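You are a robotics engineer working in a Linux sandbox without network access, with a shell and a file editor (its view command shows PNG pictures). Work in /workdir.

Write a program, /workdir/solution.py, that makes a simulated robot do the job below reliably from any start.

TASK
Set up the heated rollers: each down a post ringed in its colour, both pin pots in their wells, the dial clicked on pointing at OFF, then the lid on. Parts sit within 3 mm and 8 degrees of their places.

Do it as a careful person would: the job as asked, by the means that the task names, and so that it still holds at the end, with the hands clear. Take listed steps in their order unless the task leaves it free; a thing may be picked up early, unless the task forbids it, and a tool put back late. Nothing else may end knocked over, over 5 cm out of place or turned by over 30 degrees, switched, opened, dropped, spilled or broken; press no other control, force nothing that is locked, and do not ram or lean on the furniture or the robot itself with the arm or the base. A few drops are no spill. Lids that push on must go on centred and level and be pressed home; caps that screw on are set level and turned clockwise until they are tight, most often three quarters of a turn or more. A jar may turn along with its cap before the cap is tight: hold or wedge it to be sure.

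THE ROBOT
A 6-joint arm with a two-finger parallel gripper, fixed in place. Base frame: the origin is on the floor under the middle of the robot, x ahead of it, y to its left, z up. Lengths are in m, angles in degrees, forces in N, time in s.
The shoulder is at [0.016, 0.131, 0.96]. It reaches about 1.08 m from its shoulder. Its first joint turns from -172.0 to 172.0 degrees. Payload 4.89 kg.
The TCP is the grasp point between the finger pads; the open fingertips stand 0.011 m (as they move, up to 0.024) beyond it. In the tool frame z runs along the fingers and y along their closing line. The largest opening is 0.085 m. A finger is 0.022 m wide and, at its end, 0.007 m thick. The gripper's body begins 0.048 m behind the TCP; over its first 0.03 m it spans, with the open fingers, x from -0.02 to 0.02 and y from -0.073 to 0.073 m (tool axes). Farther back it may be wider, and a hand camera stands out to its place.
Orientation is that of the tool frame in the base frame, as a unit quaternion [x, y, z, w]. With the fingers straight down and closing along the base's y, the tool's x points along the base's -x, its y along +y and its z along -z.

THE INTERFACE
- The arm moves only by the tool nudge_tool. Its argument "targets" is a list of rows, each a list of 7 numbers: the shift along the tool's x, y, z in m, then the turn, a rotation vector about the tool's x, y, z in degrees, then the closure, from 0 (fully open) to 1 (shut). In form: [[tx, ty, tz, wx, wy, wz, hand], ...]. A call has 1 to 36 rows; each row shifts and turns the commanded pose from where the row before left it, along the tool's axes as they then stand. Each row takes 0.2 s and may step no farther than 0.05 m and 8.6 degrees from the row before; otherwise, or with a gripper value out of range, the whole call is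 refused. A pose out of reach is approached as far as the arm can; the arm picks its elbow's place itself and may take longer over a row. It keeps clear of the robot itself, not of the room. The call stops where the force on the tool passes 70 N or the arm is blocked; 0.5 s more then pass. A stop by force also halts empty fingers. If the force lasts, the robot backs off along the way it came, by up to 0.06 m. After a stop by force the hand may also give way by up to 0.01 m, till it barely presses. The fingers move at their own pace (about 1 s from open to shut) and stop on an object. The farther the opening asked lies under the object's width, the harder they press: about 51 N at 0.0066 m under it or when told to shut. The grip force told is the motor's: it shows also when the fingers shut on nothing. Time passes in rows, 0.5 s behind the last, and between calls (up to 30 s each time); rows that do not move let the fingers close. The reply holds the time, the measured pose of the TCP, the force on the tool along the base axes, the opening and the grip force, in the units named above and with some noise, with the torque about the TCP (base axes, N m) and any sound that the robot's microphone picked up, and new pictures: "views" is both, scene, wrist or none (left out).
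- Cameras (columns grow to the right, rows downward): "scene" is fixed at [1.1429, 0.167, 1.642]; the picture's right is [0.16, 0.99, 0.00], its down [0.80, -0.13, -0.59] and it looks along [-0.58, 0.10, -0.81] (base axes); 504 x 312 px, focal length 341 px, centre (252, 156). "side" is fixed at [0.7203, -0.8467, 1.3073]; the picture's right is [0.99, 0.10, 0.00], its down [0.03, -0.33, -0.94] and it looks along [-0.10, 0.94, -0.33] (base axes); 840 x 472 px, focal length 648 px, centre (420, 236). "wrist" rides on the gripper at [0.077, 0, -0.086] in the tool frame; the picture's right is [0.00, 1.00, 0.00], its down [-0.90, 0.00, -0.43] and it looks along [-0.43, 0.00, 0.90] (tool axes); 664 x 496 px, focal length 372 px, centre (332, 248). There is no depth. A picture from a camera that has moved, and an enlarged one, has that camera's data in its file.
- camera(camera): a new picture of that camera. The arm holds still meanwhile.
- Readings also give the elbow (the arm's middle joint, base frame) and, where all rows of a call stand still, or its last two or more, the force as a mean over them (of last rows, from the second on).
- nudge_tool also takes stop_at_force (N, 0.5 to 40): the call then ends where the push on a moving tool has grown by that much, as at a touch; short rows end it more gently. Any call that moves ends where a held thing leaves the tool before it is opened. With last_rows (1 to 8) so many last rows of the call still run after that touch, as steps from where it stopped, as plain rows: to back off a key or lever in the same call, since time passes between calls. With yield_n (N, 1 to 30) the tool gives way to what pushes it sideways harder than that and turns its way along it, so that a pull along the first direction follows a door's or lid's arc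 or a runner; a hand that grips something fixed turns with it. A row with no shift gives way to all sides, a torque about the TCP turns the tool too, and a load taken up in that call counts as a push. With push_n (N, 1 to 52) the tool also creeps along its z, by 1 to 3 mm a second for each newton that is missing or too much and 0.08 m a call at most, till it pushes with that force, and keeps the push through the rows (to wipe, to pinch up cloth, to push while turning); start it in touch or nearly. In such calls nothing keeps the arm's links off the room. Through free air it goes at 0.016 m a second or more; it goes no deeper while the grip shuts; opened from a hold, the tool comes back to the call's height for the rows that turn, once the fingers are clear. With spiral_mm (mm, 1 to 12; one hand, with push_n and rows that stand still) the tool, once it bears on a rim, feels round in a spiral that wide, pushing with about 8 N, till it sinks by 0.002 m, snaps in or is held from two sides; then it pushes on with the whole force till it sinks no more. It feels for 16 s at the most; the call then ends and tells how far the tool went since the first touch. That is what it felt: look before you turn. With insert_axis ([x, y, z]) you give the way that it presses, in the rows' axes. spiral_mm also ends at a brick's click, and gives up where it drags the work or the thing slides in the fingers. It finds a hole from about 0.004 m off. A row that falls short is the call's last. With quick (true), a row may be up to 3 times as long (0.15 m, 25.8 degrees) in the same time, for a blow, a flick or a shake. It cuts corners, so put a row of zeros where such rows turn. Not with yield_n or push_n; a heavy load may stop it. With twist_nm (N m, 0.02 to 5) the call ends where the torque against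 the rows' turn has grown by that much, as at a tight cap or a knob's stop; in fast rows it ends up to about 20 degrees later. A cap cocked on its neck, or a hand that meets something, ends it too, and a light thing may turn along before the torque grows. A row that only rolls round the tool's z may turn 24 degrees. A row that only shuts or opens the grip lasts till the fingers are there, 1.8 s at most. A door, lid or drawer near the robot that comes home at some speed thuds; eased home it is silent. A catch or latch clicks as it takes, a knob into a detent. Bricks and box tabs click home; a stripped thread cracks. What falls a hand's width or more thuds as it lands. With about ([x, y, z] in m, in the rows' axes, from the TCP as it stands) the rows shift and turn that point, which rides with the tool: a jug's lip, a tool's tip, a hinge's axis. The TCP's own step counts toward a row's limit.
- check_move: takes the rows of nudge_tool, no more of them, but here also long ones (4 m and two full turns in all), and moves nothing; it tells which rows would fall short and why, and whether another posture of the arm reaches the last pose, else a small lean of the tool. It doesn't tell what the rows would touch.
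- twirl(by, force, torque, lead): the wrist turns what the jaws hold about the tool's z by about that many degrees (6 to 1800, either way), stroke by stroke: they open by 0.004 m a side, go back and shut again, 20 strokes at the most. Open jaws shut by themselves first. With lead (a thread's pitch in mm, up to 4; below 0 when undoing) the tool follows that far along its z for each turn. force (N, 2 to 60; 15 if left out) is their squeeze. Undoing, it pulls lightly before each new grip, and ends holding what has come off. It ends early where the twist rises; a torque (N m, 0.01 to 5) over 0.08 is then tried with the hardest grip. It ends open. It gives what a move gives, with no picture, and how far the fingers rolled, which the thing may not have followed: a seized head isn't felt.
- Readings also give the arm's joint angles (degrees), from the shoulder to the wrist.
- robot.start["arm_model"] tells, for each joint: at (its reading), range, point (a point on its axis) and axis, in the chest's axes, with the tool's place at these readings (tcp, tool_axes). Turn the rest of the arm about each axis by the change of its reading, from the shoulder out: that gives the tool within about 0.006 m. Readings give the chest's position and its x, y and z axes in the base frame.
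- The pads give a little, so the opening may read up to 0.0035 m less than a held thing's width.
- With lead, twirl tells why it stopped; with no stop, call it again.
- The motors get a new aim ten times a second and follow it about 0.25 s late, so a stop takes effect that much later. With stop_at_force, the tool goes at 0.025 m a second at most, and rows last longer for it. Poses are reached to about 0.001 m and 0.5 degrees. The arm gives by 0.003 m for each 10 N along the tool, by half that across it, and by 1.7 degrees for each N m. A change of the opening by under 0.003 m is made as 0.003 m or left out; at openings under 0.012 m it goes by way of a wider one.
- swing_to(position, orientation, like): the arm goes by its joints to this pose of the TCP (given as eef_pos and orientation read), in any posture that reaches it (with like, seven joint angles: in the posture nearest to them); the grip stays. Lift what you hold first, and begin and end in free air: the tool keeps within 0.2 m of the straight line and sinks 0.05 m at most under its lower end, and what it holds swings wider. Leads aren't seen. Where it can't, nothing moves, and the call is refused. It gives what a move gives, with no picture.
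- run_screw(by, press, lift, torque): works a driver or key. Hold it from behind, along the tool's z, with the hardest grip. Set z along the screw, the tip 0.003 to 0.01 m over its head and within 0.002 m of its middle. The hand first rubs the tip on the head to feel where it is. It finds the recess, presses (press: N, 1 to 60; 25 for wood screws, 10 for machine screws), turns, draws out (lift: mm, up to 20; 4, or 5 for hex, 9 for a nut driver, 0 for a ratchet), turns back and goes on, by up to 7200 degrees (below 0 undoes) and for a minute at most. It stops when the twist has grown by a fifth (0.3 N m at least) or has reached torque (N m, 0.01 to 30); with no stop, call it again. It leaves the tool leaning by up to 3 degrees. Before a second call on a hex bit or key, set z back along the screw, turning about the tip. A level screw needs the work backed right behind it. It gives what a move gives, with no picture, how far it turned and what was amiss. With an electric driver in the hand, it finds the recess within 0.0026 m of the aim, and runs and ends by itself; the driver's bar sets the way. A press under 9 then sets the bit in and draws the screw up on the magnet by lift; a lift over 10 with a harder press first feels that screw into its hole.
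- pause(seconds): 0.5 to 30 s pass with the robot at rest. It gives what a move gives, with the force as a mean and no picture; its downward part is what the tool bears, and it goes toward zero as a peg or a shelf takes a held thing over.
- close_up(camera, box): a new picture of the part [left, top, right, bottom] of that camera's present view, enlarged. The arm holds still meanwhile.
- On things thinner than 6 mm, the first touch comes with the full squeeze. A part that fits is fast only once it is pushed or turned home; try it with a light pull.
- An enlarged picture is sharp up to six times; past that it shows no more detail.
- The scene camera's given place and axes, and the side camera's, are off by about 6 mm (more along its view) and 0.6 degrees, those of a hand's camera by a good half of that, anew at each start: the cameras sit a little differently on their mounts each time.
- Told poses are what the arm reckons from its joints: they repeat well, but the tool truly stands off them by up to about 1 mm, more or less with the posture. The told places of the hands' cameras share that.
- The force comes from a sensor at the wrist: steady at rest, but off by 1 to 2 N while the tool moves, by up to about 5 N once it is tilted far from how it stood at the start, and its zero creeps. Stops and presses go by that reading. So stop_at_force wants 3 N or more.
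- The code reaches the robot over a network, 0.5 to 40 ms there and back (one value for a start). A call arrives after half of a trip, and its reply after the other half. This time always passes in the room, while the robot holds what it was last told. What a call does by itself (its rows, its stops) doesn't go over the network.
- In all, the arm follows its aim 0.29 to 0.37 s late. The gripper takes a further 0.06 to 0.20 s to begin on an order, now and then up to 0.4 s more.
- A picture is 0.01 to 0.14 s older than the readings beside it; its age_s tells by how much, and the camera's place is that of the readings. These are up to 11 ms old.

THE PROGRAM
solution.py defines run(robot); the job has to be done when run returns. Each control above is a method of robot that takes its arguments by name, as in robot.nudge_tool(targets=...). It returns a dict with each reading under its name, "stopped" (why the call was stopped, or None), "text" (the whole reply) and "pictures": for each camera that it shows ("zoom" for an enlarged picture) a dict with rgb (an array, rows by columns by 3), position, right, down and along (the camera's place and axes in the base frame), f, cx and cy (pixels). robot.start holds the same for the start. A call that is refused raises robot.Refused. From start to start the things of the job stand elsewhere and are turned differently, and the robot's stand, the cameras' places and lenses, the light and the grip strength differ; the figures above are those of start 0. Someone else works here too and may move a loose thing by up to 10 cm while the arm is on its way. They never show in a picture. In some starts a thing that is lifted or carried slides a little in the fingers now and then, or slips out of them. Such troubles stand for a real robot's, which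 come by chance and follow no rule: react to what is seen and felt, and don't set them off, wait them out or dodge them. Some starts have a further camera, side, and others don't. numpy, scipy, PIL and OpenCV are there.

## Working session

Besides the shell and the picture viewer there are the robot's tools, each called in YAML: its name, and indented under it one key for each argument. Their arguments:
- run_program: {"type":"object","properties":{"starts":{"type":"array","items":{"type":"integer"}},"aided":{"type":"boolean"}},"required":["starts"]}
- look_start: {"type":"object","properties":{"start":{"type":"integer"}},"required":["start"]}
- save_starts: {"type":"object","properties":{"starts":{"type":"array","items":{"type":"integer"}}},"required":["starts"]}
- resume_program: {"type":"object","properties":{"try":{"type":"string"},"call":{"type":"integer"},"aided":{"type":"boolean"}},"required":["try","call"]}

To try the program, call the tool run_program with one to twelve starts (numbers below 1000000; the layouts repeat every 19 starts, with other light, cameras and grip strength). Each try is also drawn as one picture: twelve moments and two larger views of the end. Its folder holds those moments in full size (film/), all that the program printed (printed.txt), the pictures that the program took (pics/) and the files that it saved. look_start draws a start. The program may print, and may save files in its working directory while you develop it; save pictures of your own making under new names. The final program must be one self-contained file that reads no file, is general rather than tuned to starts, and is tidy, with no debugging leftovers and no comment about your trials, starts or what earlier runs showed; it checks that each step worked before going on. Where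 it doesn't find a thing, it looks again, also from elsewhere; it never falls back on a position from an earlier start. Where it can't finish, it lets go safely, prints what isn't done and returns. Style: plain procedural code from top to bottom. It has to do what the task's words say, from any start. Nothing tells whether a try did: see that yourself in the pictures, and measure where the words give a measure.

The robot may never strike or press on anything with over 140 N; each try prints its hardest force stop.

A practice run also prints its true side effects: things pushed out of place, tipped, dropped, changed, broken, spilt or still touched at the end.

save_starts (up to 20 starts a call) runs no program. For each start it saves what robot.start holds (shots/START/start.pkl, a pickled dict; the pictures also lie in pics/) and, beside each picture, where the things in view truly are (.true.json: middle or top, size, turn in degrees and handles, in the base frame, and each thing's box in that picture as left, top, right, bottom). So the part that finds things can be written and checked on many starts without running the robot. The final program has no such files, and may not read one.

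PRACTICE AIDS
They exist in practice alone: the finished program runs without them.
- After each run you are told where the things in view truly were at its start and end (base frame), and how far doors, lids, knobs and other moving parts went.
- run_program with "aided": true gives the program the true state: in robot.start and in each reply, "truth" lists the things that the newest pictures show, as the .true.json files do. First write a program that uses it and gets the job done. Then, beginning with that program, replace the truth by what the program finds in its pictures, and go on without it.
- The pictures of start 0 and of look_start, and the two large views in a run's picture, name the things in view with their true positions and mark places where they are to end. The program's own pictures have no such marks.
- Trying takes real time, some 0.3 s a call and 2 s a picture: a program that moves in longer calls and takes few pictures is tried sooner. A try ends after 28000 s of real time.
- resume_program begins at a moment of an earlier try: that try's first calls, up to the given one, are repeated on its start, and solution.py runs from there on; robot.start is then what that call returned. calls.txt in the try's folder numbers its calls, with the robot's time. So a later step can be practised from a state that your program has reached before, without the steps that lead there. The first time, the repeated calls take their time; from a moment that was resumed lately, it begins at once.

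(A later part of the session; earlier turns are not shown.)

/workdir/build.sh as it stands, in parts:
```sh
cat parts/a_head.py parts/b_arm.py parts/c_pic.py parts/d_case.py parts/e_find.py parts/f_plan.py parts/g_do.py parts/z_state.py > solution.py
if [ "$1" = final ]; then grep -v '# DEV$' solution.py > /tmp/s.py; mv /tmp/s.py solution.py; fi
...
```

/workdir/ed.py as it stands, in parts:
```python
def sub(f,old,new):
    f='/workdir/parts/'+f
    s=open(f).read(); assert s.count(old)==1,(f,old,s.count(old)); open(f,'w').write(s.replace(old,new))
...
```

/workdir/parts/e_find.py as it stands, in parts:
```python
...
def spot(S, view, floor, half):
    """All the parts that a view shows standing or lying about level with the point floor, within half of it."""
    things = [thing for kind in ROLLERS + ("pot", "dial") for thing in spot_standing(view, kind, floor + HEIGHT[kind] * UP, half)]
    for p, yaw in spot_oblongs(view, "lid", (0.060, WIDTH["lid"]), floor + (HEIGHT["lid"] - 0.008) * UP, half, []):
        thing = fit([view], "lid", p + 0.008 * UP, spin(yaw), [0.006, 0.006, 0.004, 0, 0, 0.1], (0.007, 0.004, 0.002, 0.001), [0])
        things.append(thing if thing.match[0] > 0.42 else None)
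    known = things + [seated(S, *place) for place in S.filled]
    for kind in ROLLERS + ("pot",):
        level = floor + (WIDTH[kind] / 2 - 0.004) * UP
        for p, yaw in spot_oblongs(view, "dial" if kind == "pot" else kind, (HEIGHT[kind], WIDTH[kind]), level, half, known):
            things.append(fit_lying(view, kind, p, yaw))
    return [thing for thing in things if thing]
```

```bash
cd /workdir && python3 - <<'E'
from ed import *
sub('parts/e_find.py','''        things.append(thing if thing.match[0] > 0.42 else None)
''','''        if thing.match[0] > 0.42:
            things.append(thing)
''')
E
bash build.sh; cat parts/a_head.py parts/b_arm.py parts/c_pic.py
```

```text
"""Set up the heated rollers: rollers on their posts, pin pots in their wells, dial on, lid on.

The hand camera is calibrated on the coloured rings of the case.  Each part is then found,
measured from close by, gripped, looked at in the hand, lowered by touch and checked in its place.
"""
from types import SimpleNamespace

import cv2
import numpy as np
from scipy.spatial.transform import Rotation

UP = np.array([0.0, 0.0, 1.0])
CAMERA = np.array([0.077, 0.0, -0.086])      # the hand camera's place in the tool frame
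OPEN = 0.085
TIP = 0.0235                                 # how far the nearly shut fingertips stand beyond the TCP

# The case, in the frame of its deck: x toward the dial, y toward the pink row, z up.
PITCH = 0.052
PLACES = {"pink": [(i * PITCH, PITCH) for i in (-1.5, -0.5, 0.5, 1.5)],
          "teal": [(i * PITCH, 0.0) for i in (-1.5, -0.5, 0.5, 1.5)],
          "yellow": [(i * PITCH, -PITCH) for i in (-0.5, 0.5)],
          "pot": [(i * PITCH, -PITCH) for i in (-1.5, 1.5)],
          "dial": [(0.146, -0.040)],
          "lid": [(0.0, 0.0)]}
ROLLERS = ("pink", "teal", "yellow")
POSTS = [(kind, place) for kind in ROLLERS for place in PLACES[kind]]
PANEL_Z = -0.008
BOARD_Z = -0.0415

# The parts.  A part's frame has its origin in the middle of its top, z up, x along slot, arrow or handle.
WIDTH = {"pink": 0.036, "teal": 0.030, "yellow": 0.024, "pot": 0.030, "dial": 0.030, "lid": 0.014}
HEIGHT = {"pink": 0.062, "teal": 0.062, "yellow": 0.062, "pot": 0.045, "dial": 0.017, "lid": 0.098}
PAINT = {"pink": (185, 103, 133), "teal": (44, 130, 135), "yellow": (182, 156, 55), "pot": (165, 165, 178),
         "dial": (190, 190, 194), "lid": (66, 53, 74), "deck": (170, 170, 170)}
GRIP_DEPTH = {"pink": 0.026, "teal": 0.026, "yellow": 0.026, "pot": 0.022, "dial": 0.013, "lid": 0.016}
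SEAT_Z = {"pink": 0.0, "teal": 0.0, "yellow": 0.0, "pot": 0.0, "dial": PANEL_Z + 0.001, "lid": PANEL_Z}
ENTRY_Z = {"pink": 0.048, "teal": 0.048, "yellow": 0.048, "pot": 0.011, "dial": 0.003, "lid": 0.0}
TINT_SPREAD = {"pink": 0.14, "teal": 0.45, "yellow": 0.35, "pot": 0.07, "dial": 0.08, "lid": 0.13}


# ---------------------------------------------------------------- geometry

def turn(vector):
    """Rotation matrix of a rotation vector in radians."""
    return cv2.Rodrigues(np.asarray(vector, float))[0]


def spin(degrees):
    return turn(UP * np.radians(degrees))


def turn_of(R):
    return Rotation.from_matrix(R).as_rotvec()


def unit(v):
    return v / (np.linalg.norm(v, axis=-1, keepdims=True) + 1e-12)


def heading(v):
    return np.degrees(np.arctan2(v[1], v[0]))


def wrap(angle, period=360.0):
    return (angle + period / 2) % period - period / 2


def slant(R):
    """Degrees by which a part's axis is off the vertical."""
    return np.degrees(np.arccos(np.clip(R[2, 2], -1, 1)))


def facing(yaw, lean=0.0):
    """Tool axes: fingers down, camera looking toward yaw, fingertips swung back by lean."""
    return spin(yaw) @ np.diag([-1.0, 1.0, -1.0]) @ turn([0, np.radians(lean), 0])


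def part(kind, p, R):
    return SimpleNamespace(kind=kind, p=p, R=R)


def middle(thing):
    return thing.p - thing.R[:, 2] * HEIGHT[thing.kind] / 2


def angle_between(one, other):
    return np.degrees(np.linalg.norm(turn_of(one.R @ other.R.T)))


def seated(S, kind, place, yaw=0.0):
    """A part as it sits in its place."""
    return part(kind, on_case(S, *place, SEAT_Z[kind] + HEIGHT[kind]), spin(S.yaw + yaw))


def on_case(S, x, y, z=0.0):
    return S.deck + spin(S.yaw) @ [x, y, z]


def in_case(S, points):
    return (np.asarray(points) - S.deck) @ spin(S.yaw)


def circle(radius, z=0.0, count=48):
    angles = np.linspace(0, 2 * np.pi, count, endpoint=False)
    return np.c_[radius * np.cos(angles), radius * np.sin(angles), np.full(count, z)]


def oblong(length, width, z=0.0, corner=0.0):
    """Outline of a rectangle with rounded corners."""
    return np.vstack([circle(corner, z, 12) + [x * (length / 2 - corner), y * (width / 2 - corner), 0]
                      for x in (-1, 1) for y in (-1, 1)])


def plane(centre, yaw, half, cell):
    """A level square grid of points; its rows run along yaw."""
    ticks = np.arange(-round(half / cell), round(half / cell) + 1) * cell
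    x, y = np.meshgrid(ticks, ticks)
    return centre + np.dstack([x, y, 0 * x]) @ spin(yaw).T


# ---------------------------------------------------------------- the arm

def chain(S, angles):
    """Points and axes of the joints, and the tool's pose, at these joint angles."""
    model = S.robot.start["arm_model"]
    R, shift = np.array(S.robot.start["chest axes"]).T, np.array(S.robot.start["chest position"])
    points, axes = [], []
    for angle, at, point, axis in zip(angles, model["at"], model["point"], model["axis"]):
        points.append(R @ point + shift)
        axes.append(R @ axis)
        R = R @ turn(np.multiply(axis, np.radians(angle - at)))
        shift = points[-1] - R @ point
    return np.array(points), np.array(axes), R @ model["tcp"] + shift, R @ np.array(model["tool_axes"]).T


def split_turn(S, p, R):
    """An orientation as the swing of the fingers from straight down, and a yaw within the wrist's range."""
    axis = np.cross(-UP, R[:, 2])
    swing = axis / (np.linalg.norm(axis) + 1e-12) * np.arccos(np.clip(-R[2, 2], -1, 1))
    out = p - 0.24 * R[:, 2] - S.base
    azimuth = heading(out) - np.degrees(np.arcsin(min(1.0, 0.133 / np.hypot(*out[:2]))))
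    return swing, azimuth + wrap(heading(-(turn(-swing) @ R)[:, 0]) - azimuth), azimuth


def posture(S, p, R):
    """The joints' points with the tool at this pose, or None if it is out of comfortable reach."""
    _, yaw, azimuth = split_turn(S, p, R)
    low, high = np.array(S.robot.start["arm_model"]["range"]).T
    angles = np.array([azimuth, 30.0, 0.0, 70.0, 100.0, 90.0, azimuth - yaw])
    for _ in range(25):
        points, axes, tcp, tool = chain(S, angles)
        miss = np.r_[p - tcp, 0.2 * turn_of(R @ tool.T)]
        if np.linalg.norm(miss) < 0.001:
            inside = (np.minimum(angles - low, high - angles) > 12) | (low == high)
            return points if inside.all() and 20 < angles[5] < 160 else None
        J = np.vstack([np.cross(axes, tcp - points).T, 0.2 * axes.T])
        step = np.degrees(J.T @ np.linalg.solve(J @ J.T + 1e-5 * np.eye(6), miss))
        angles = angles + step * min(1.0, 25 / np.abs(step).max())
    return None


def note(S, reply):
    S.reply = reply
    S.clicked = S.clicked or any(sound in str(reply.get("heard")) for sound in ("snap", "click"))
    S.p, S.R = np.array(reply["eef_pos"]), Rotation.from_quat(reply["orientation"]).as_matrix()
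    return reply["stopped"]


def nudge(S, rows, **options):
    """Run rows of six numbers with the present grip; tell why they were stopped, if they were."""
    S.drop = getattr(S, "drop", 0) - 1  # DEV
    if S.drop == 0:  # DEV
        at = int(np.random.default_rng(int(S.reply["time"] * 10)).uniform(0, 1) * len(rows))  # DEV
        note(S, S.robot.nudge_tool(targets=[[float(v) for v in row] + [S.closure - 0.25 * (i >= at)] for i, row in enumerate(list(rows[:at + 2]) + [np.zeros(6)] * 2)][:36]))  # DEV
        print("  INDUCED DROP", at, len(rows), in_case(S, S.p).round(3)); S.closure -= 0.25  # DEV
        return "dropped"  # DEV
    for first in range(0, len(rows), 36):
        targets = [[float(v) for v in row] + [S.closure] for row in rows[first:first + 36]]
        if note(S, S.robot.nudge_tool(targets=targets, **options)):
            break
    return S.reply["stopped"]


def move(S, *poses, step=0.045, settle=1, **options):
    """Go in straight lines through the poses (p, R), turning the way that the wrist's range allows."""
    rows, p, R = [], S.p, S.R
    for goal, axes in poses:
        (swing0, yaw0, _), (swing1, yaw1, _), start = split_turn(S, p, R), split_turn(S, goal, axes), p
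        angle = np.hypot(yaw1 - yaw0, np.degrees(np.linalg.norm(swing1 - swing0))) + 1e-9
        count = int(np.ceil(max(np.linalg.norm(goal - p) / step, angle / 7)))
        for t in np.arange(1, count + 1) / count:
            p1, R1 = start + t * (goal - start), turn(swing0 + t * (swing1 - swing0)) @ facing(yaw0 + t * (yaw1 - yaw0))
            rows.append(np.r_[R.T @ (p1 - p), np.degrees(turn_of(R.T @ R1))])
            p, R = p1, R1
    return nudge(S, rows + [np.zeros(6)] * settle, **options)


def travel(S, p, R, **options):
    """Go up to the travelling height, across, and down to this pose."""
    height = max(S.safe_z, min(S.p[2], p[2]))
    lift, drop = np.r_[S.p[:2], max(S.p[2], height)], np.r_[p[:2], max(p[2], height)]
    poses = [(lift, S.R)] * int(lift[2] > S.p[2] + 0.005) + [(drop, R)] + [(p, R)] * int(drop[2] > p[2])
    return move(S, *poses, **options)


def push(S, force, **options):
    """Push along the fingers, then come back by as much as the arm gave."""
    nudge(S, [np.zeros(6)] * 12, push_n=force, **options)
    print("  push", force, options, S.p.round(4), S.reply["force"], S.reply.get("heard"), S.reply["text"].split("\n")[-1][:250])  # DEV
    move(S, (S.p + 0.0004 * max(S.reply["force"][2], 0) * UP, S.R), step=0.004)


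def set_jaws(S, opening):
    S.closure = float(np.clip(1 - opening / OPEN, 0, 1))
    nudge(S, [np.zeros(6)])


# ---------------------------------------------------------------- pictures

def lab_of(rgb):
    return cv2.cvtColor(np.float32(np.atleast_2d(rgb)[None] if np.ndim(rgb) < 3 else rgb) / 255, cv2.COLOR_RGB2Lab).squeeze()


def tint_of(rgb):
    """Colour without brightness: the logarithms of red over green and blue over green."""
    rgb = np.float32(rgb) + 4
    return np.log(rgb[..., ::2] / rgb[..., 1:2])


def likeness(rgb, kind):
    """From 0 to 1, how much each pixel has the colour of this kind of part."""
    off = np.linalg.norm(tint_of(rgb) - tint_of(PAINT[kind]), axis=-1) / TINT_SPREAD[kind]
    return np.nan_to_num(1 / (1 + off ** 4))


def as_view(S, picture):
    """A white-balanced picture with its camera's pose as told."""
    axes = Rotation.from_matrix(np.array([picture["right"], picture["down"], picture["along"]]).T).as_matrix()
    rgb = np.float32(picture["rgb"] / S.white)
    return SimpleNamespace(at=np.array(picture["position"]), axes=axes, f=picture["f"], rgb=rgb, lab=lab_of(rgb),
                           centre=np.array([picture["cx"], picture["cy"]]))


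def remount(view, mount):
    """The view with its camera shifted and turned in its own axes."""
    return SimpleNamespace(**{**vars(view), "at": view.at + view.axes @ mount[:3], "axes": view.axes @ turn(mount[3:])})


def cloud_of(thing):
    """Points on the main outline of a thing."""
    return thing.p + shape_of(thing.kind)[0][0] @ thing.R.T


def project(view, points):
    local = (points - view.at) @ view.axes
    return local[..., :2] / np.maximum(local[..., 2:], 1e-3) * view.f + view.centre


def sample(image, pixels):
    """The image at these pixels; NaN outside it."""
    flat = np.float32(np.clip(pixels - 0.5, -9, 9999)).reshape(len(pixels), -1, 2)
    values = cv2.remap(image, flat[..., 0], flat[..., 1], cv2.INTER_LINEAR, borderValue=(np.nan,) * 4)
    return values.reshape(pixels.shape[:-1] + image.shape[2:])


def snap(S, point=None, half=0.0):
    """A picture from the hand camera: the whole view, or enlarged to this far round a point."""
    if point is None:
        return remount(as_view(S, S.robot.camera(camera="wrist")["pictures"]["wrist"]), S.mount)
    whole = S.robot.start["pictures"]["wrist"]
    size = np.array(whole["rgb"].shape[1::-1])
    local = (S.R.T @ (point - S.p) - CAMERA) @ S.lens
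    box = np.minimum(size * half * whole["f"] / np.linalg.norm(local) / size[1], size / 2)
    middle = np.clip(local[:2] / local[2] * whole["f"] + [whole["cx"], whole["cy"]], box, size - box)
    reply = S.robot.close_up(camera="wrist", box=[int(round(v)) for v in np.r_[middle - box, middle + box]])
    return remount(as_view(S, reply["pictures"]["zoom"]), S.mount)


def look_at(S, target, distance, yaw, lean=15.0):
    """Bring the hand camera to see a point, as nearly with this yaw, lean and line of sight as the reach allows."""
    outward = unit((target - S.base) * [1, 1, 0])
    for slope in np.arange(0, 0.9, 0.1):
        for turned in (0, 25, -25, 50, -50):
            R = facing(yaw + turned, lean)
            R = turn(np.cross(outward, UP) * slope) @ R
            p = target - distance * (R @ [-0.26, 0, 0.966]) - R @ CAMERA
            if posture(S, p, R) is not None:
                return not travel(S, p, R)
    return False


# ---------------------------------------------------------------- fitting shapes to edges

def shape_of(kind):
    """The convex outlines of a thing: points, the colour change at the edge, and the side they face if flat."""
    def toward(colour):
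        return unit((lab_of(PAINT[colour]) - lab_of(PAINT["deck"])) * [0, 1, 1])

    slot, darker = oblong(0.016, 0.007), np.array([-1.0, 0, 0])
    if kind == "case":
        deck = (np.vstack([oblong(0.2125, 0.1572, z) for z in (0, PANEL_Z)]), np.array([0.5, -0.5, 0.5]), None)
        rings = [(circle(WIDTH[colour] / 2 + 0.0028) + [*place, 0], toward(colour), UP) for colour, place in POSTS]
        return [deck] + rings + [(slot + [*place, HEIGHT[colour]], darker, UP) for colour, place in POSTS]
    if kind == "lid":
        handle = [oblong(0.060 - cut, 0.014 - cut, z, 0.002) for cut, z in ((0.003, 0), (0, -0.002), (0, -0.018), (0.003, -0.02))]
        return [(np.vstack(handle), np.array([-0.4, 0.7, -0.7]), None),
                (np.vstack([oblong(0.222, 0.166, z) for z in (-0.02, -HEIGHT[kind])]), np.array([0.0, 1.5, -2.0]), None)]
    radius, top, foot = WIDTH[kind] / 2, *((0.0012, 0.0) if kind == "dial" else (0.0008, 0.0008))
    body = np.vstack([circle(radius - top, 0), circle(radius, -top), circle(radius, foot - HEIGHT[kind])])
    if kind == "pot":
        return [(body, None, None)]
    if kind == "dial":
        return [(body, None, None), (np.array([[0, -0.0035, 0], [0, 0.0035, 0], [0.0133, 0, 0]]), np.array([-0.5, 0.7, 0]), UP)]
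    return [(body, toward(kind), None), (slot, darker, UP)]


def trace(view, cloud, weights, reach, count):
    """Points round the silhouette of a convex cloud, the nearest real edges, their normals and their strengths."""
    pixels = project(view, cloud)
    order = cv2.convexHull(np.float32(pixels), returnPoints=False)[:, 0]
    sides = pixels[np.roll(order, -1)] - pixels[order]
    lengths = np.linalg.norm(sides, axis=1)
    along = (np.arange(count) + 0.5) / count * lengths.sum()
    k = np.searchsorted(np.cumsum(lengths), along)
    share = ((np.cumsum(lengths)[k] - along) / lengths[k])[:, None]
    points = share * cloud[order[k]] + (1 - share) * cloud[np.roll(order, -1)[k]]
    normals = unit(sides[k][:, ::-1] * [1, -1])
    scale = view.f / np.linalg.norm(points - view.at, axis=1)
    span = int(reach * scale.mean() * 2) + 5
    lines = project(view, points)[:, None] + normals[:, None] * np.arange(-span, span + 1)[:, None] / 2
    profile = cv2.GaussianBlur(sample(view.lab, lines), (5, 1), 0)
    change = profile[:, :-6] - profile[:, 6:]
    change = np.linalg.norm(change * [0.7, 1.5, 1.5], axis=2) if weights is None else change @ weights
    inside = ~np.isnan(change).any(1)
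    change = np.nan_to_num(change)
    rows, best = np.arange(count), np.clip(change.argmax(1), 1, change.shape[1] - 2)
    left, peak, right = (change[rows, best + i] for i in (-1, 0, 1))
    offset = best + 3 - span + np.clip((left - right) / np.minimum(2 * (left - 2 * peak + right), -1e-6), -0.5, 0.5)
    found = lines[:, span] + normals * offset[:, None] / 2
    strength = np.where(peak >= np.maximum(left, right), peak, 0.0)
    return points[inside], found[inside], (normals / scale[:, None])[inside], strength[inside]


def fit(views, kind, p, R, doubt, reaches=(0.004, 0.002, 0.001, 0.001), outlines=None):
    """Fit a thing's pose to the edges in some views.

    doubt gives the expected error of its place (m) and turn (rad) in base axes and, if it has
    twelve numbers, of the camera's mount.  The result's match is, for each outline, the share
    of it that lies on an edge.
    """
    doubt = np.r_[doubt, np.zeros(12 - len(doubt))]
    shape, x = [outline for n, outline in enumerate(shape_of(kind)) if outlines is None or n in outlines], np.zeros(12)

    def misses(x):
        R1, moved = turn(x[3:6]) @ R, [remount(view, x[6:]) for view in views]
        return np.concatenate([((project(moved[i], p + x[:3] + local @ R1.T) - found) * normals).sum(1)
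                               for i, local, found, normals in seen] + [[]])

    for reach in reaches:
        p1, R1, seen, strengths, owners = p + x[:3], turn(x[3:6]) @ R, [], [[]], [[]]
        for i, view in enumerate(remount(view, x[6:]) for view in views):
            for number, (cloud, weights, side) in enumerate(shape):
                if side is None or unit(view.at - p1) @ R1 @ side > 0.3:
                    size = np.ptp(cloud[:, :2], axis=0).min()
                    points, found, normals, strength = trace(view, p1 + cloud @ R1.T, weights, min(reach, size / 2), 64 if size < 0.1 else 200)
                    seen.append((i, (points - p1) @ R1, found, normals))
                    strengths.append(strength)
                    owners.append(np.full(len(points), number))
        strong, owners, noise = np.concatenate(strengths) > 2.5, np.concatenate(owners), max(reach / 4, 0.00025)
        for _ in range(3):
            miss = misses(x)
            J = np.array([(misses(x + 1e-3 * step) - miss) * 1e3 if step.any() else 0 * miss for step in np.diag(doubt)])
            weight = strong / (noise ** 2 + miss ** 2) / 8
            x = x - doubt * np.linalg.solve(J * weight @ J.T + np.eye(12), J @ (weight * miss) + x / (doubt + 1e-12))
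    good = strong & (abs(misses(x)) < 0.0006)
    match = np.array([good[owners == n].sum() / max((owners == n).sum(), 32) for n in range(len(shape))])
    return SimpleNamespace(kind=kind, p=p + x[:3], R=turn(x[3:6]) @ R, mount=x[6:], match=match)

Traceback (most recent call last):
  File "<stdin>", line 2, in <module>
  File "/workdir/ed.py", line 3, in sub
    s=open(f).read(); assert s.count(old)==1,(f,old,s.count(old)); open(f,'w').write(s.replace(old,new))
      ~~~~^^^
FileNotFoundError: [Errno 2] No such file or directory: '/workdir/parts/parts/e_find.py'
```

```bash
cd /workdir && cat parts/d_case.py; sed -n 1,16p parts/e_find.py; cat parts/f_plan.py
```

```text
# ---------------------------------------------------------------- the case

def match_case(view, centre, half, heights, yaws, cell):
    """Score, deck centre and yaw of the best match of the case's colours in a view."""
    grid = plane(np.zeros(3), 0, 0.17, cell)
    pattern = np.zeros(grid.shape, np.float32) + lab_of(PAINT["lid"])
    pattern[(abs(grid[..., 0]) < 0.106) & (abs(grid[..., 1]) < 0.079)] = lab_of(PAINT["deck"])
    for colour, place in POSTS:
        pattern[np.linalg.norm(grid[..., :2] - place, axis=2) < WIDTH[colour] / 2 + 0.003] = lab_of(PAINT[colour])
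    rows, columns = abs(grid[:, 0, 1]) < 0.088, grid[0, :, 0] > -0.115
    pattern, corner = pattern[rows][:, columns] * np.float32([0.4, 1, 1]), grid[rows][:, columns][0, 0]
    best = (0.0, None, None)
    for z in heights:
        for yaw in yaws:
            ground = plane(np.r_[centre[:2], z], yaw, half, cell)
            image = sample(view.lab, project(view, ground))
            filler = np.random.default_rng(0).normal([50, 0, 0], 1, image.shape)
            image = np.float32(np.where(np.isnan(image), filler, image) * [0.4, 1, 1])
            _, score, _, (x, y) = cv2.minMaxLoc(cv2.matchTemplate(image, pattern, cv2.TM_CCOEFF_NORMED))
            if score > best[0]:
                best = (score, ground[y, x] - spin(yaw) @ corner, yaw)
    return best


def overviews(S, level):
    """Views to look for the case in: those of the start, or of where it last stood, and then a sweep of the room."""
    if S.deck is None:
        yield from (as_view(S, S.robot.start["pictures"][name]) for name in ("scene", "wrist"))
    elif look_at(S, S.deck, 0.36, S.yaw + 90):
        yield snap(S)
    for azimuth in heading(S.p - S.base) + np.array([0, 45, -45, 90, -90]):
        look_at(S, np.r_[(S.base + spin(azimuth) @ [0.62, 0, 0])[:2], level], 0.45, azimuth)
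        yield snap(S)
        yield as_view(S, S.robot.camera(camera="scene")["pictures"]["scene"])


def find_case(S):
    """Find the case roughly, look at it from above, and then measure it.  Tells whether that worked."""
    first = S.deck is None
    level = S.base[2] - 0.15 if first else S.deck[2]
    for view in overviews(S, level):
        score, deck, yaw = match_case(view, S.base, 1.1, [level], range(0, 360, 10), 0.005)
        if score > 0.4 and look_at(S, deck, 0.33, yaw + 90):
            heights = level + np.arange(-0.06, 0.061, 0.012) if first else [level]
            score, deck, yaw = match_case(snap(S), deck, 0.3, heights, yaw + np.arange(-10, 11, 2), 0.0025)
            if score > (0.6 if first else 0.45) and calibrate(S, deck, yaw):
                return True
    return False


def shown_outlines(S):
    """The numbers of the case's outlines that show: the deck, and at each post its ring or its roller's slot."""
    return [0] + [1 + n + len(POSTS) * (post in S.filled) for n, post in enumerate(POSTS)]


def calibrate(S, deck, yaw):
    """Fit the case's pose to views from all round; the first time also the camera's mount and its colour cast."""
    first = S.deck is None
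    stations = [(0.36, 90, 25), (0.25, 90, -15), (0.2, 135, 0), (0.2, 225, 0), (0.32, 180, 5), (0.2, 45, 0), (0.32, 0, 5), (0.2, -45, 0)]
    views = [snap(S) for distance, side, lean in stations if look_at(S, deck, distance + 0.07 * (not first), yaw + side, lean)]
    doubt = [0.01, 0.01, 0.01, 0, 0, 0.04] + [0.004] * 3 + [0.008] * 3 if first else [0.01, 0.01, 0, 0, 0, 0.04]
    case = fit(views, "case", deck, spin(yaw), doubt, (0.012, 0.008, 0.005, 0.003, 0.002, 0.001, 0.001), shown_outlines(S))
    print("calib", len(views), case.match.round(2), np.round(case.mount[:3] * 1000, 2), np.degrees(case.mount[3:]).round(2), case.p.round(4), heading(case.R[:, 0]).round(2))  # DEV
    if len(views) < 4 or np.median(case.match) < (0.6 if first else 0.4):
        return False
    S.deck, S.yaw, S.safe_z, S.refound = case.p, heading(case.R[:, 0]), case.p[2] + 0.16, not first
    if first:
        S.mount = case.mount
        bare = np.array([on_case(S, x * PITCH, y * PITCH) for x in (-1, 0, 1) for y in (-0.5, 0.5)])
        colours = np.vstack([sample(view.rgb, project(remount(view, S.mount), bare)) for view in views])
        S.white = np.nanmedian(colours / colours[:, 1:2], axis=0)
    return True


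def follow_case(S):
    """Measure the case in the present view and follow a small shift of it.  False if it is not about where it was."""
    case = fit([snap(S)], "case", S.deck, spin(S.yaw), [0.002, 0.002, 0, 0, 0, 0.01], (0.004, 0.002, 0.001), shown_outlines(S))
    print("  case", case.match.round(1), ((case.p - S.deck) * 1000).round(1), round(wrap(heading(case.R[:, 0]) - S.yaw), 2))  # DEV
    shift, just_found, S.refound = np.linalg.norm(case.p - S.deck), S.refound, False
    if case.match.max() < 0.35 or shift > 0.005:
        return just_found
    if shift > (0.0008 if (case.match > 0.6).sum() > 2 else 0.003):
        S.deck, S.yaw = case.p, heading(case.R[:, 0])
    return True


# ---------------------------------------------------------------- finding the parts

def mark_yaw(view, kind, p, R):
    """Direction of a roller's slot or the dial's arrow in the part's own frame, or None if there is none."""
    grid = plane(np.zeros(3), 0, 0.0135, 0.0005)
    lab, radius = np.nan_to_num(sample(view.lab, project(view, p + grid @ R.T))), np.linalg.norm(grid, axis=2)
    if kind == "dial":
        red = (lab[..., 1] > 12) & (radius < 0.0135)
        return heading(grid[red].mean(0)) if 60 < red.sum() < 450 else None
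    face = np.median(lab[(radius > 0.009) & (radius < 0.011), 0])
    dark = np.clip(0.9 * face - lab[..., 0], 0, 0.15 * face) * (radius < 0.010)
    if np.median(lab[radius < 0.003, 0]) > 0.85 * face:
        return None
    return np.degrees(np.angle((dark * (grid[..., 0] + 1j * grid[..., 1]) ** 2).sum())) / 2


# ---------------------------------------------------------------- room for the hand

def obstacles(S, besides):
    """Points on the tops of the case and of all known things; each stands for a column under it."""
    panel = plane(np.array([0.03, 0, 0.0]), 0, 0.15, 0.01).reshape(-1, 3)
    panel[(abs(panel[:, :2]) > [0.111, 0.081]).any(1), 2] = PANEL_Z
    posts = [oblong(0.015, 0.006, ENTRY_Z[kind])[::12] + [*place, 0] for kind, place in POSTS]
    points = [S.deck + np.vstack([panel[abs(panel[:, 1]) < 0.091]] + posts) @ spin(S.yaw).T]
    for thing in S.things + [seated(S, *place) for place in S.filled]:
        if thing is not besides:
            cloud = np.vstack([circle(WIDTH[thing.kind] / 2, -z, 16) for z in np.linspace(0, HEIGHT[thing.kind], 4)])
            if thing.kind == "lid":
                cloud = plane(-0.02 * UP, 0, 0.111, 0.00925).reshape(-1, 3)
                cloud = np.vstack([cloud[abs(cloud[:, 1]) < 0.084], shape_of("lid")[0][0]])
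            points.append(thing.p + cloud @ thing.R.T)
    return np.vstack(points)


def clearance(S, p, R, opening, columns):
    """The least gap between the robot, with its tool at this pose, and the columns or the board."""
    joints = posture(S, p, R)
    if joints is None:
        return -1.0
    half = opening / 2
    fingers = [(0.006, half + 0.004, 0.017, 0.005), (0.006, half + 0.005, 0.006, 0.006), (0.005, half + 0.008, -0.008, 0.008),
               (0, half + 0.013, -0.026, 0.014), (0, half + 0.02, -0.045, 0.018), (0, 0.05, -0.068, 0.022)]
    balls = np.array([(x * i, y * j, z, r) for x, y, z, r in fingers for i in (-1, 1) for j in (-1, 1)]
                     + [(0, 0, -z, 0.042) for z in (0.09, 0.13, 0.17, 0.21)]
                     + [(x, y, -z, r) for x, r in ((0.077, 0.026), (-0.043, 0.019)) for y in (-0.012, 0.012)
                        for z in (0.086 + 0.014 * (x > 0), 0.12, 0.15)])
    balls[:, :3] = p + balls[:, :3] @ R.T
    arm = [joints[4] + t * (joints[3] - joints[4]) for t in (0, 0.25, 0.5)] + [(joints[4] + joints[5]) / 2, joints[5], p - 0.242 * R[:, 2]]
    balls = np.vstack([balls, np.c_[arm, np.full(len(arm), 0.062)]])
    offset = balls[:, None, :3] - columns
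    offset[..., 2] = np.maximum(offset[..., 2], 0)
    gaps = np.linalg.norm(offset, axis=2).min(1) - balls[:, 3]
    above = (balls[:, 2] - balls[:, 3] - S.deck[2] - BOARD_Z)[balls[:, 3] > 0.01]
    return min(gaps.min(), above.min())


def carrying_height(S, kind, start, end):
    """How high the foot of a carried part must be for it and the hand to clear what stands along the way."""
    columns, way = obstacles(S, None), np.linspace(start, end, 40)[:, None, :2]
    beside = np.linalg.norm(way - columns[:, :2], axis=2).min(0) - (0.14 if kind == "lid" else WIDTH[kind] / 2)
    return max((columns[:, 2] - np.interp(beside, [0.03, 0.09], [0, 0.09])).max() + 0.022, S.deck[2] + 0.045)


def grip_pose(thing, yaw):
    """The tool's pose for taking an upright part from above, turned by yaw from the part's own direction."""
    R = thing.R @ facing(yaw)
    return thing.p + (GRIP_DEPTH[thing.kind] - TIP) * R[:, 2], R


def plan_pick(S, thing, place):
    """The best turn of the hand on a part, and the part's turn in its place; None if there is no room or reach."""
    kind, columns, best = thing.kind, obstacles(S, thing), (-np.inf, None)
    grips = (0, 180) if kind == "lid" else range(0, 360, 15)
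    turns = {"pot": range(0, 360, 15), "dial": (90,)}.get(kind, (0, 180))

    def merit(pose, opening):
        gap = clearance(S, *pose, opening, columns)
        _, yaw, azimuth = split_turn(S, *pose)
        return min(gap, 0.008) - 1e-5 * abs(yaw - azimuth) - (gap < 0.0005)

    there = {yaw: merit(grip_pose(seated(S, kind, place), yaw), WIDTH[kind] + 0.008) for yaw in range(0, 360, 15)}
    for grip in grips:
        here = merit(grip_pose(thing, grip), WIDTH[kind] + 0.014)
        for yaw in turns:
            best = max(best, (here + there[(grip + yaw) % 360], (grip, yaw)))
    return best[1] if best[0] > -0.5 else None


def other_grips(thing):
    """Slanted, shallow and endwise grips on a round part: the tool's pose, the span, and the part as taken."""
    kind, height, lying = thing.kind, HEIGHT[thing.kind], slant(thing.R) > 25
    if lying:
        ways = [(0, angle, along, 0.005, False) for angle in range(15, 121, 5) for along in (0.008, height / 2 - 0.012)]
        ways += [(roll, 90, 0.0, 0.010, True) for roll in (0, -20, 20)]
    else:
        ways = [(roll, angle, 0.008, 0.012, False) for roll in range(0, 360, 30) for angle in range(15, 56, 5)]
        ways += [(roll, 0, height / 2, 0.012, False) for roll in range(0, 180, 10)]
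    for end in (1, -1) if lying and kind in ROLLERS else (1,):
        axis = end * thing.R[:, 2]
        for roll, angle, along, beyond, endwise in ways:
            side = turn(axis * np.radians(roll)) @ (unit(UP - axis[2] * axis) if lying else thing.R[:, 0])
            taken = part(kind, middle(thing) + axis * height / 2, np.column_stack([side, np.cross(axis, side), axis]))
            z = -np.cos(np.radians(angle)) * axis - np.sin(np.radians(angle)) * side
            for y in np.outer([1, -1], axis if endwise else taken.R[:, 1]):
                p = middle(thing) + axis * along + z * (beyond - TIP)
                yield p, np.column_stack([np.cross(y, z), y, z]), height if endwise else WIDTH[kind], taken


def resting_poses(S, kind, columns, upright):
    """Poses for a part on clear spots of the board, upright or lying, each with its merit."""
    room = [(np.linalg.norm((columns - foot)[:, :2], axis=1).min(), abs(in_case(S, foot)[1]), foot) for foot in S.spots]
    spots = [(-0.02 * off if upright else 0.2 * (min(free, 0.1) - off), foot) for free, off, foot in room
             if free > (0.035 if upright else 0.055)]
    for merit, foot in sorted(spots, key=lambda spot: -spot[0])[:5]:
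        for yaw in range(0, 360, 30):
            if upright:
                yield merit, part(kind, foot + HEIGHT[kind] * UP, spin(yaw))
            else:
                R = spin(yaw) @ [[0, 0, 1], [0, -1, 0], [1, 0, 0]]
                top = foot + WIDTH[kind] / 2 * UP + R[:, 2] * HEIGHT[kind] / 2
                yield merit + 0.02 * R[:, 2] @ unit(S.base - foot), part(kind, top, R)


def plan_rescue(S, thing):
    """How to take a lying, far or hemmed-in part and stand it on a clear spot, or else lay it on one."""
    columns, grips = obstacles(S, thing), []
    for p, R, span, taken in other_grips(thing):
        lean, upright = np.degrees(np.arccos(min(-R[2, 2], 1))), R[:, 2] @ taken.R[:, 2] < -0.4
        bulk = in_case(S, [p - 0.1 * R[:, 2], p + R @ CAMERA])
        astray = np.clip(abs(bulk[:, 1]) - abs(in_case(S, middle(thing))[1]), 0, None).sum()
        for play, least, cost in ((0.014, 0.001, 0.0), (0.007, -0.002, 0.08)) if lean < 56 else ():
            gap = clearance(S, p, R, span + play, columns)
            if gap > least:
                merit = min(gap, 0.012) - 0.2 * astray - 1e-4 * abs(lean - 30 * upright) - cost - 0.04 * (not upright)
                grips.append(SimpleNamespace(merit=merit, p=p, R=R, span=span, play=play, taken=taken, upright=upright))
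                break
    best, plan = -np.inf, None
    for number, grip in enumerate(sorted(grips, key=lambda grip: -grip.merit)[:60]):
        if plan and (number >= 8 or grip.upright != plan.upright):
            break
        for merit, goal in resting_poses(S, thing.kind, columns, grip.upright):
            carried = goal.R @ grip.taken.R.T
            p, R = goal.p + carried @ (grip.p - grip.taken.p), carried @ grip.R
            gap = clearance(S, p, R, grip.span + 0.02, columns)
            astray = np.clip(in_case(S, [p - 0.24 * R[:, 2], p + R @ CAMERA])[:, 1] - 0.05, 0, None).sum()
            total = grip.merit + merit + min(gap, 0.02) - 0.2 * astray
            if gap > 0.003 and total > best and posture(S, p + 0.15 * UP, R) is not None:
                best, plan, grip.goal = total, grip, goal
    return plan
```

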